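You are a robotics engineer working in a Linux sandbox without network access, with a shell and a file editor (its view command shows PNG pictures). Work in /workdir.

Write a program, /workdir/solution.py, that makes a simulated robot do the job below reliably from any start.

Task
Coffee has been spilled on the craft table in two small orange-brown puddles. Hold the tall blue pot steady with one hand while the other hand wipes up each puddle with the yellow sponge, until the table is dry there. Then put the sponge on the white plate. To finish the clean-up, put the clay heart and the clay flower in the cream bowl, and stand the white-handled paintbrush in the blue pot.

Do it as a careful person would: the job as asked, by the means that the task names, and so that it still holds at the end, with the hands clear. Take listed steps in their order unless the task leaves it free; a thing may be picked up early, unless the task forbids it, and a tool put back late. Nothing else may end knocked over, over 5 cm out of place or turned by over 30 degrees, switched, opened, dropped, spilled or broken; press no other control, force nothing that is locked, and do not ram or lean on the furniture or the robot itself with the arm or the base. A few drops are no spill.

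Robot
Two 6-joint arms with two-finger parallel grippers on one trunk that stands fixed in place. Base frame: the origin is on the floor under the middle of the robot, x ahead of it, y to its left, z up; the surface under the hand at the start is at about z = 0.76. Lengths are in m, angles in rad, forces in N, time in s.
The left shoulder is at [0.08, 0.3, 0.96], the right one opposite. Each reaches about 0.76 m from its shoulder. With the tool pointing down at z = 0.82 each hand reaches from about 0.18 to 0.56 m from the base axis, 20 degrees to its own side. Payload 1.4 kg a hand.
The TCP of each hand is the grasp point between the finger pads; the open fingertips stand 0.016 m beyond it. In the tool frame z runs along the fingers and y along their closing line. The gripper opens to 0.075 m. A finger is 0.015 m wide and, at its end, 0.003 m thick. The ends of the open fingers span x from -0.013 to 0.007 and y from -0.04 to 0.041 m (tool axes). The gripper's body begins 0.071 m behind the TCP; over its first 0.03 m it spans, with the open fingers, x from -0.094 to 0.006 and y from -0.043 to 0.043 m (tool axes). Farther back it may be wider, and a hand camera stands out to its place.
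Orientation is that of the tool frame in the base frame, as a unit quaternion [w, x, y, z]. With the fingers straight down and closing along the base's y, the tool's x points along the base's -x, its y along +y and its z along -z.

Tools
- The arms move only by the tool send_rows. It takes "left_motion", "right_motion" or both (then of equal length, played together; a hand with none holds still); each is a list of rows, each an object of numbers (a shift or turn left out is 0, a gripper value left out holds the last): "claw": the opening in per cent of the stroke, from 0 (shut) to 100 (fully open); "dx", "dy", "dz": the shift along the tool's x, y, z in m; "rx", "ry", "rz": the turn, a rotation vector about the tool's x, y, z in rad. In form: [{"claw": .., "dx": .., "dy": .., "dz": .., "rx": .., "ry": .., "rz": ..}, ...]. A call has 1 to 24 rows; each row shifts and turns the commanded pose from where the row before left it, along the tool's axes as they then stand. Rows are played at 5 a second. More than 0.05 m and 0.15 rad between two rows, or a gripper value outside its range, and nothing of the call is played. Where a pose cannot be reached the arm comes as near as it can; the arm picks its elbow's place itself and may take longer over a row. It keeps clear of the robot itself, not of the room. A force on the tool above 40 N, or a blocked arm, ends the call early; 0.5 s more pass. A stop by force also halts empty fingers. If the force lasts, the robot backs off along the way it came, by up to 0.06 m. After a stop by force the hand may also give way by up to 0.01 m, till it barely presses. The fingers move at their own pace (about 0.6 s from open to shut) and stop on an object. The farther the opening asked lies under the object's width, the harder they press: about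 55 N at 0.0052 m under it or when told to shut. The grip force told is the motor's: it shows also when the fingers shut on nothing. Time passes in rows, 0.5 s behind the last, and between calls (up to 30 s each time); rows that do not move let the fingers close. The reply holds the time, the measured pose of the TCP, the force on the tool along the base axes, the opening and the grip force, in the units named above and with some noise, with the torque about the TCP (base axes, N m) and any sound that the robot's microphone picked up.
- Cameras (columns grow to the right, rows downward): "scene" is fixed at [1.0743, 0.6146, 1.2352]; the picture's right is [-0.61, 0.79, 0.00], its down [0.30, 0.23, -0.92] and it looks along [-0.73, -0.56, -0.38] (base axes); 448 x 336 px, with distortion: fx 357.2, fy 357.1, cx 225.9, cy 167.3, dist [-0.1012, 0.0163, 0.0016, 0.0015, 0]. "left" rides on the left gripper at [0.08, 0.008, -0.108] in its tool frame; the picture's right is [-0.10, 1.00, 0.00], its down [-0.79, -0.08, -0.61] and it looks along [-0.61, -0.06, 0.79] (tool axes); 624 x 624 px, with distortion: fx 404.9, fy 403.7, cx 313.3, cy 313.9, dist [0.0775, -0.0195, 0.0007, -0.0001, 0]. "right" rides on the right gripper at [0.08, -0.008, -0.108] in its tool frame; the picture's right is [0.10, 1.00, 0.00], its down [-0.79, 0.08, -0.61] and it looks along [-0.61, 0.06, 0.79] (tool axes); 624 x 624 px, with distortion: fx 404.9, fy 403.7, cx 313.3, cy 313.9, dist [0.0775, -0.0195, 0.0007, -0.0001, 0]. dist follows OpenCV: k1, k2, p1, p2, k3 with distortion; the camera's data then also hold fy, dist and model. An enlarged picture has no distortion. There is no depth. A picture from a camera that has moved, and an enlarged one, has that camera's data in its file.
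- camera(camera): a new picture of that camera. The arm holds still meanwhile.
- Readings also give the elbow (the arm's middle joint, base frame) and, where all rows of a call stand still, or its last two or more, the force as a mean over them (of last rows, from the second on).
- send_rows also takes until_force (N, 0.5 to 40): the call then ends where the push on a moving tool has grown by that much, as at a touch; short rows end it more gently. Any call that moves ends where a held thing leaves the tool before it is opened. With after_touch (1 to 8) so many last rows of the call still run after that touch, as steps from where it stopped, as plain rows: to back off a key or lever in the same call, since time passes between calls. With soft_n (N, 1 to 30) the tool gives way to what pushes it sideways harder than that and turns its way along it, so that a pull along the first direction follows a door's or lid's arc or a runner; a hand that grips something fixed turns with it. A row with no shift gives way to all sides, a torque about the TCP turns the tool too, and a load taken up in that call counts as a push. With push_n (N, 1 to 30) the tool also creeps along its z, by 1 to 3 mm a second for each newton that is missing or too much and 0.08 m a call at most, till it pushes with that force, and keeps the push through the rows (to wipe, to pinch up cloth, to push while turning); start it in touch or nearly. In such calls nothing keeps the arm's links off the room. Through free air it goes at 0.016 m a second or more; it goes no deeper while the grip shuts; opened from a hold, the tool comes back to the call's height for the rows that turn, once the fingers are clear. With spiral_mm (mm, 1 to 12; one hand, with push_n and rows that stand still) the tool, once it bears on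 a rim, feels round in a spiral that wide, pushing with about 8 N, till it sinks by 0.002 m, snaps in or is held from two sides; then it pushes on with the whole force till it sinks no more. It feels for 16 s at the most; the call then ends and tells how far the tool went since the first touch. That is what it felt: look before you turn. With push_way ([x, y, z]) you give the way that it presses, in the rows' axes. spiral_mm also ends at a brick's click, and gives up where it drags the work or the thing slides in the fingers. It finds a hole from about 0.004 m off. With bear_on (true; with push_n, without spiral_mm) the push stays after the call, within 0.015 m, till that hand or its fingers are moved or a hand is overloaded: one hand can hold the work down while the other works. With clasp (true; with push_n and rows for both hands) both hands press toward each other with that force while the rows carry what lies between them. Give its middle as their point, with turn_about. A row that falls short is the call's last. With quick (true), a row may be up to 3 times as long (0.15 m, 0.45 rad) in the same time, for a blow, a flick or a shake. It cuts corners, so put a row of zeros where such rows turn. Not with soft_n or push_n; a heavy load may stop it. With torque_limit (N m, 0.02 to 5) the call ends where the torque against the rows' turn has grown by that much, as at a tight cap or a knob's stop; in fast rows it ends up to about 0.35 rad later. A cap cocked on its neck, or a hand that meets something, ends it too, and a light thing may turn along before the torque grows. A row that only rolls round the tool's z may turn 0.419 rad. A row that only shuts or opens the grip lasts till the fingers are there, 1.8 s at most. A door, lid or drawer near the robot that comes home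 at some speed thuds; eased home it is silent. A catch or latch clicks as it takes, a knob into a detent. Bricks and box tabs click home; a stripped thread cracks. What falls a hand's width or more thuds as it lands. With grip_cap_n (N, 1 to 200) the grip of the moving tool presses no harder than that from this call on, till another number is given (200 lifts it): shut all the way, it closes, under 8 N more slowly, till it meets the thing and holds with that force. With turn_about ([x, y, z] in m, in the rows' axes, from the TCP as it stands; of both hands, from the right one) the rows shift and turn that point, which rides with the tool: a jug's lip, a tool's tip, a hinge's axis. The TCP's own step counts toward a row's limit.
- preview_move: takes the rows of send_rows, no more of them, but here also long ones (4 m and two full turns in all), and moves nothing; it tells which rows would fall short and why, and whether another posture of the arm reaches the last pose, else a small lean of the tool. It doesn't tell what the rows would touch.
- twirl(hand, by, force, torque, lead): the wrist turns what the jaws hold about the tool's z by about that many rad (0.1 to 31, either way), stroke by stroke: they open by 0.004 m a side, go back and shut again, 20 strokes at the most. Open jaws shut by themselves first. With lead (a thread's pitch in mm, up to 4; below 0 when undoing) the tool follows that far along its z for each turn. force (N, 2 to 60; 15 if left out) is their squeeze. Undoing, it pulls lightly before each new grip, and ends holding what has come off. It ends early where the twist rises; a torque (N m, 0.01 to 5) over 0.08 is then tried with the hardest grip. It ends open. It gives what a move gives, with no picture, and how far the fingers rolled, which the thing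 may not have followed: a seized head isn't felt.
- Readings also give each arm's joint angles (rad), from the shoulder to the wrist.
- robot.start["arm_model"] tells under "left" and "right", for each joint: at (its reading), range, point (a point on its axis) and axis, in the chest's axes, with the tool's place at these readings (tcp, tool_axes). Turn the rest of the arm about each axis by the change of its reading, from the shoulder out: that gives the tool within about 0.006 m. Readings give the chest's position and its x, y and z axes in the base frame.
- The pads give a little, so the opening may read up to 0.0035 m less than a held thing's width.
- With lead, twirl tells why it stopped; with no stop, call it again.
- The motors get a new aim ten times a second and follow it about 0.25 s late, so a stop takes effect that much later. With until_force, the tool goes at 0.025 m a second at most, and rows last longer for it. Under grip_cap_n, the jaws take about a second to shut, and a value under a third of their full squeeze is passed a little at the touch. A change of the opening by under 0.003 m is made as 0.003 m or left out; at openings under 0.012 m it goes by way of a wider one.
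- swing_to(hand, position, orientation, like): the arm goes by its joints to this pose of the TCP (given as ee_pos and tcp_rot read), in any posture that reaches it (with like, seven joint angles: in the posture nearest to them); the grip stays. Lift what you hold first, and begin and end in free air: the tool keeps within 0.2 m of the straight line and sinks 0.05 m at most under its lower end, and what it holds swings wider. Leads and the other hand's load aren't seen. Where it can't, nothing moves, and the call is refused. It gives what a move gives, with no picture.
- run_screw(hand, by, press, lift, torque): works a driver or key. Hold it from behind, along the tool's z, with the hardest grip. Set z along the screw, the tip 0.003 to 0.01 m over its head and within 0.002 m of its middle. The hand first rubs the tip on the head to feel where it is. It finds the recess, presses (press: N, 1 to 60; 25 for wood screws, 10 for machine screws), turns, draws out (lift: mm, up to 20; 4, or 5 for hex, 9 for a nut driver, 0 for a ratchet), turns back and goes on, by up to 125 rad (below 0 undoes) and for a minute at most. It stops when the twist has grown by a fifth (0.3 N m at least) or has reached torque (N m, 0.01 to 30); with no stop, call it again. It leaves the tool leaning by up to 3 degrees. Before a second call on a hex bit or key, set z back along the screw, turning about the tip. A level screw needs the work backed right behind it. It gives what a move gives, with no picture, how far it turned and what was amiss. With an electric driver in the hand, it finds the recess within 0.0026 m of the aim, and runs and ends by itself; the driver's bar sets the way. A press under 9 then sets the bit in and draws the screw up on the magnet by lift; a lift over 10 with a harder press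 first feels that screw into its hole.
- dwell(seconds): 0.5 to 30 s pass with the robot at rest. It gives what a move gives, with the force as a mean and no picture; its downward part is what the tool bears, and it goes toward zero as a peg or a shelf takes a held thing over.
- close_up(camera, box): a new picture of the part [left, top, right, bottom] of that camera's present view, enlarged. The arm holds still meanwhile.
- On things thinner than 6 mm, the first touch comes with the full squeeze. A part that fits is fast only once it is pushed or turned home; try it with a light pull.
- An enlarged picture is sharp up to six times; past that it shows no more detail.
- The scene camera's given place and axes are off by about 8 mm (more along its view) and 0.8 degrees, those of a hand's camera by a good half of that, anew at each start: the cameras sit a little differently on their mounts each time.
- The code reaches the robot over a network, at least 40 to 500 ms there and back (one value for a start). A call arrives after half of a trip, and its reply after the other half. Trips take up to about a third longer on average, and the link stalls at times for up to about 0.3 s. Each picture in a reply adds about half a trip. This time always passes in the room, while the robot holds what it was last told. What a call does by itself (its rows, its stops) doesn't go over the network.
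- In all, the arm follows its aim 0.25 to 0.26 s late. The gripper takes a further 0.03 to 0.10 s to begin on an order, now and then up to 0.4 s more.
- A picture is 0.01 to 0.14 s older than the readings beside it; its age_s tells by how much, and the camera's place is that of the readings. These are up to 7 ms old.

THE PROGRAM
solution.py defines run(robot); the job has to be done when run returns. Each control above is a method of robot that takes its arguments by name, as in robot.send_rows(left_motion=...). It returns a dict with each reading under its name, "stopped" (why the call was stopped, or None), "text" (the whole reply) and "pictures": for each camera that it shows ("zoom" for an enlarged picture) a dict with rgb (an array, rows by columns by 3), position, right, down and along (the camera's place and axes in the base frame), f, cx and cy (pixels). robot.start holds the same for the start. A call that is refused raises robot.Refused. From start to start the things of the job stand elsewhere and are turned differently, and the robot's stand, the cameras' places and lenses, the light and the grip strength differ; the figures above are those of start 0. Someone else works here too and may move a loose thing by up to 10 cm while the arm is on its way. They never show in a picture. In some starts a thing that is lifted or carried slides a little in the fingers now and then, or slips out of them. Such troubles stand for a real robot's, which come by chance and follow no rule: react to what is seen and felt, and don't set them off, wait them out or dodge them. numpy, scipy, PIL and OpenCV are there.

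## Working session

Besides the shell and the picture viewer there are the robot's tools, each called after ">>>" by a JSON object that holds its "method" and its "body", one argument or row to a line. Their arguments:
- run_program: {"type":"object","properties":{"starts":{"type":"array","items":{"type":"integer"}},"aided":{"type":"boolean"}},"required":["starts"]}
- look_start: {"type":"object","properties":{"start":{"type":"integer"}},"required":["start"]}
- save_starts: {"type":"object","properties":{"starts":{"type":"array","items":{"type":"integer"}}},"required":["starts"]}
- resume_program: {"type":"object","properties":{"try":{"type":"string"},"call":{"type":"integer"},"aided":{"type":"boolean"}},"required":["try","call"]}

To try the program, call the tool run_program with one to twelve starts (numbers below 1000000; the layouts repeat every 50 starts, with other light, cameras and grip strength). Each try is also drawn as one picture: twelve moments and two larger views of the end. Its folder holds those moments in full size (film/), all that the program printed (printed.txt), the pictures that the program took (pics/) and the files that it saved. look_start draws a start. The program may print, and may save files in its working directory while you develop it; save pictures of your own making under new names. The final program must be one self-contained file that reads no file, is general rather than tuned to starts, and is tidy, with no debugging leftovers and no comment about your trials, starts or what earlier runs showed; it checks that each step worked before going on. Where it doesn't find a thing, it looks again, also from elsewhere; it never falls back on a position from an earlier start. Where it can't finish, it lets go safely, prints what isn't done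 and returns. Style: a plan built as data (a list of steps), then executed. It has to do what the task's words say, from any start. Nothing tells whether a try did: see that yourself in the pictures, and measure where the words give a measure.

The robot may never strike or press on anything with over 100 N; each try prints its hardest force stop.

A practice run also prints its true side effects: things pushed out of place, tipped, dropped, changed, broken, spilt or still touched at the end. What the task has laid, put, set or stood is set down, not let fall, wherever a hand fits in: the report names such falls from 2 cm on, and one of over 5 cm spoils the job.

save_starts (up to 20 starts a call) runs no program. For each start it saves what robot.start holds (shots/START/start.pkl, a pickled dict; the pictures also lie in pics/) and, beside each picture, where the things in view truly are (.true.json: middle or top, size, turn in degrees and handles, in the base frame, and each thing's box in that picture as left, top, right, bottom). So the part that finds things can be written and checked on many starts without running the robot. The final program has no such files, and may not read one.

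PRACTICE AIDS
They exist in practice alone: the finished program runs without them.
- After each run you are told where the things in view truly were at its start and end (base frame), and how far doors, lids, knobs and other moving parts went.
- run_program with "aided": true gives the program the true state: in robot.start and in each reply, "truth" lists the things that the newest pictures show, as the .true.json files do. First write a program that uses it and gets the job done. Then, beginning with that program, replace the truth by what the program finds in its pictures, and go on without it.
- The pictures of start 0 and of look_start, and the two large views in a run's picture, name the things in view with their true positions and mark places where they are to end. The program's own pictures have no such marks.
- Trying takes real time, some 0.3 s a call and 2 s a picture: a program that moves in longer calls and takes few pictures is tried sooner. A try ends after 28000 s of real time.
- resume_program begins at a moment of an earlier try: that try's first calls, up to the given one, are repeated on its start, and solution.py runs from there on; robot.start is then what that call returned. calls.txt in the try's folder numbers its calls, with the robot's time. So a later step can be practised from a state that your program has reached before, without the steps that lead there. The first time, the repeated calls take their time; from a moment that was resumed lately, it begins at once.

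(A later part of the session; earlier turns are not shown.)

View /tmp/e1.png

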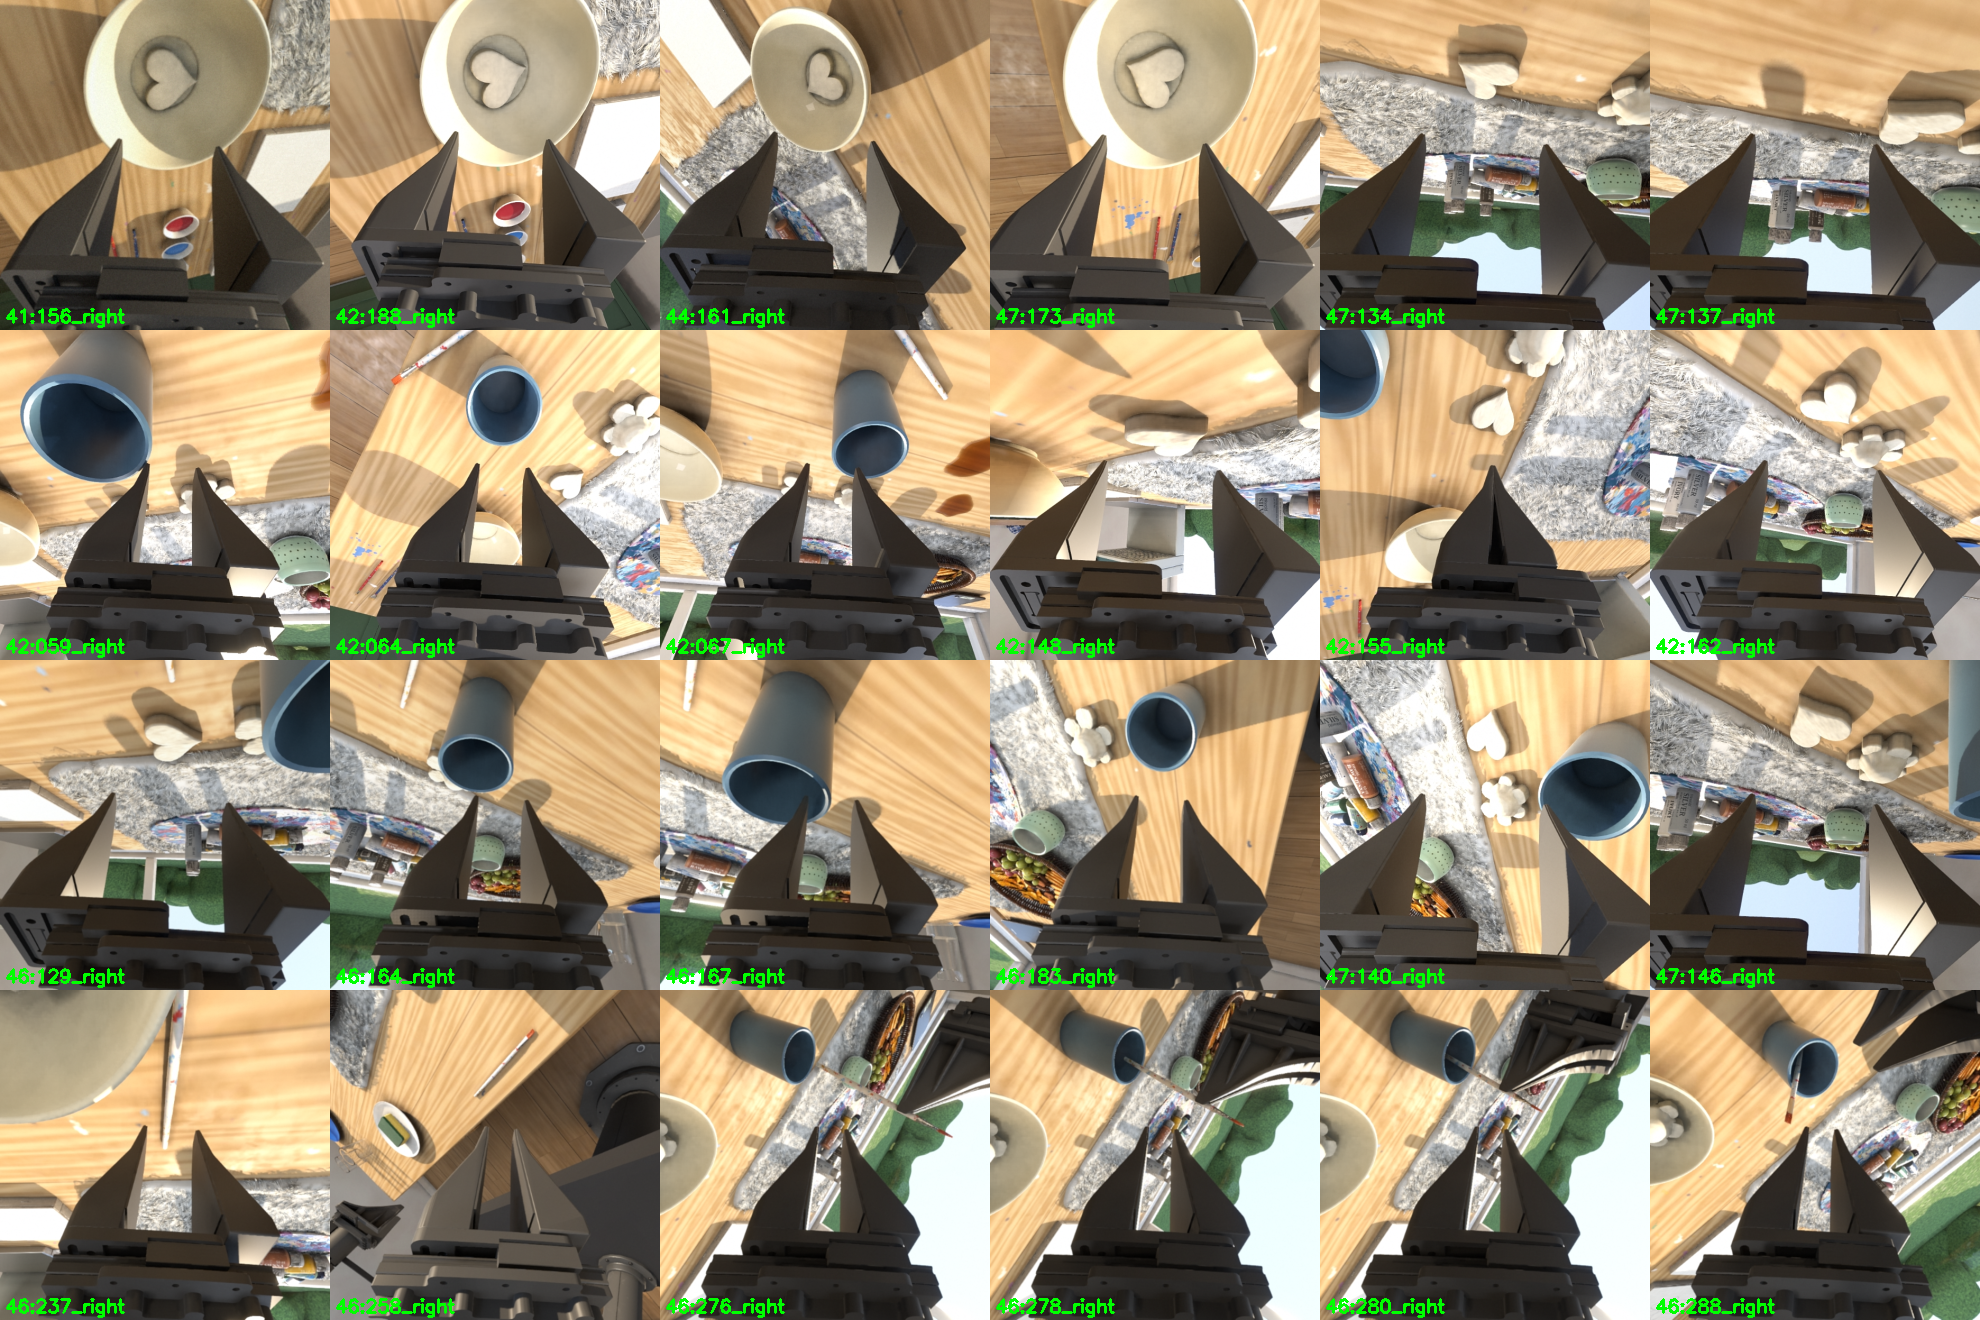

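View /tmp/e2.png

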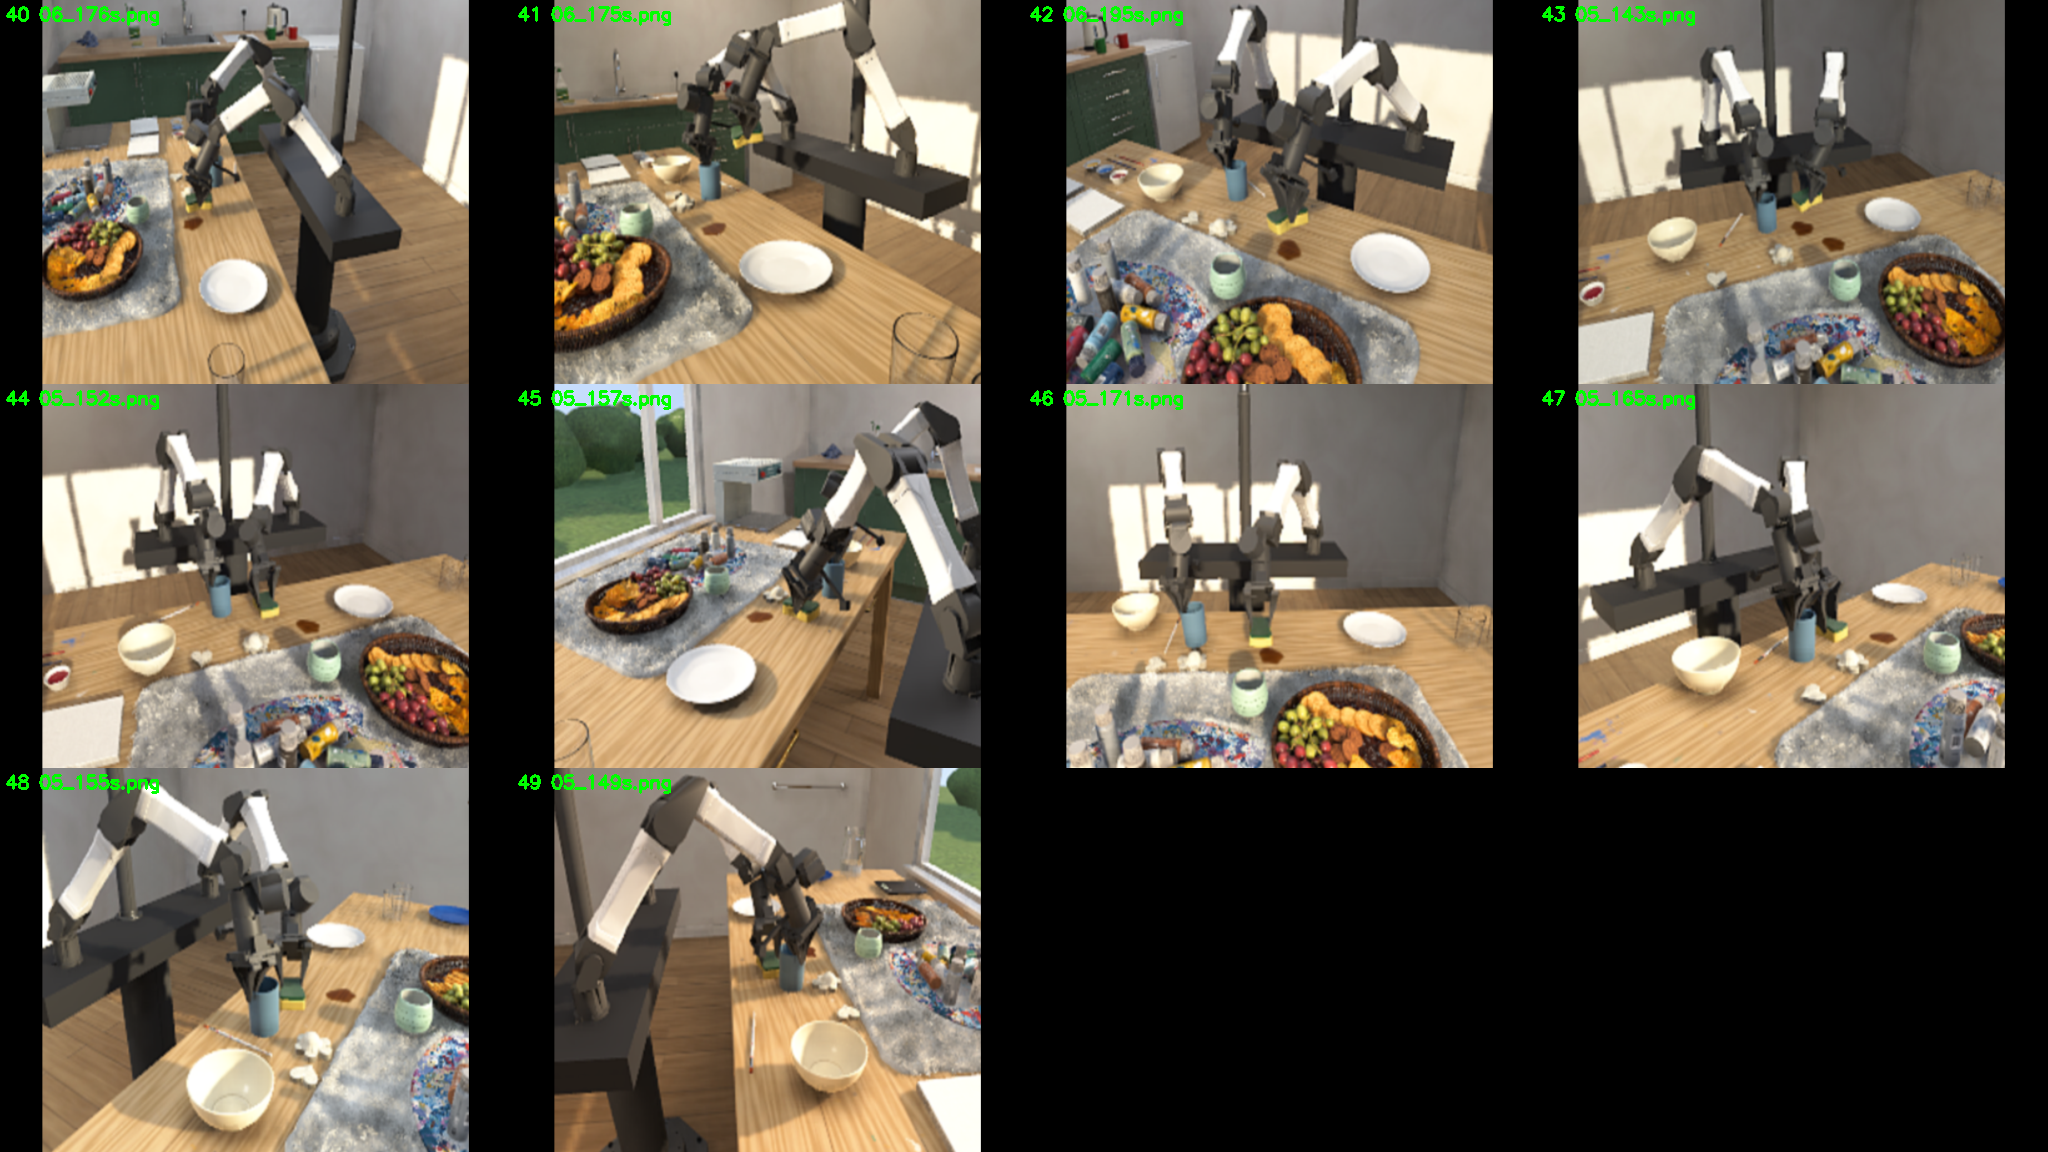

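```bash
cd /workdir && cmp solution.py runs/044_start49/solution.py && echo identical; grep -n -E "^(import|from) " solution.py; grep -n "print(" solution.py; grep -n -i -E "\b(trial|debug|todo|earlier run|start [0-9]|layout|aided|practice)" solution.py
```

```text
identical
7:from collections import Counter
8:from contextlib import contextmanager, suppress
9:from copy import copy
10:from dataclasses import dataclass, replace
11:from functools import lru_cache
12:from itertools import combinations, product
13:from operator import itemgetter
15:import cv2
16:import numpy as np
17:from scipy.optimize import least_squares
18:from scipy.spatial import cKDTree
19:from scipy.spatial.distance import cdist
20:from scipy.spatial.transform import Rotation
255:    def footprint(self, points):
267:        return flat, seen & steep & (self.footprint(points) < 0.003)
529:        footprint = view.footprint(points)
1891:            print(f"{step.text}: {trouble}")
1903:    print("Not done: " + "; ".join(undone) if undone else "All done.")
```

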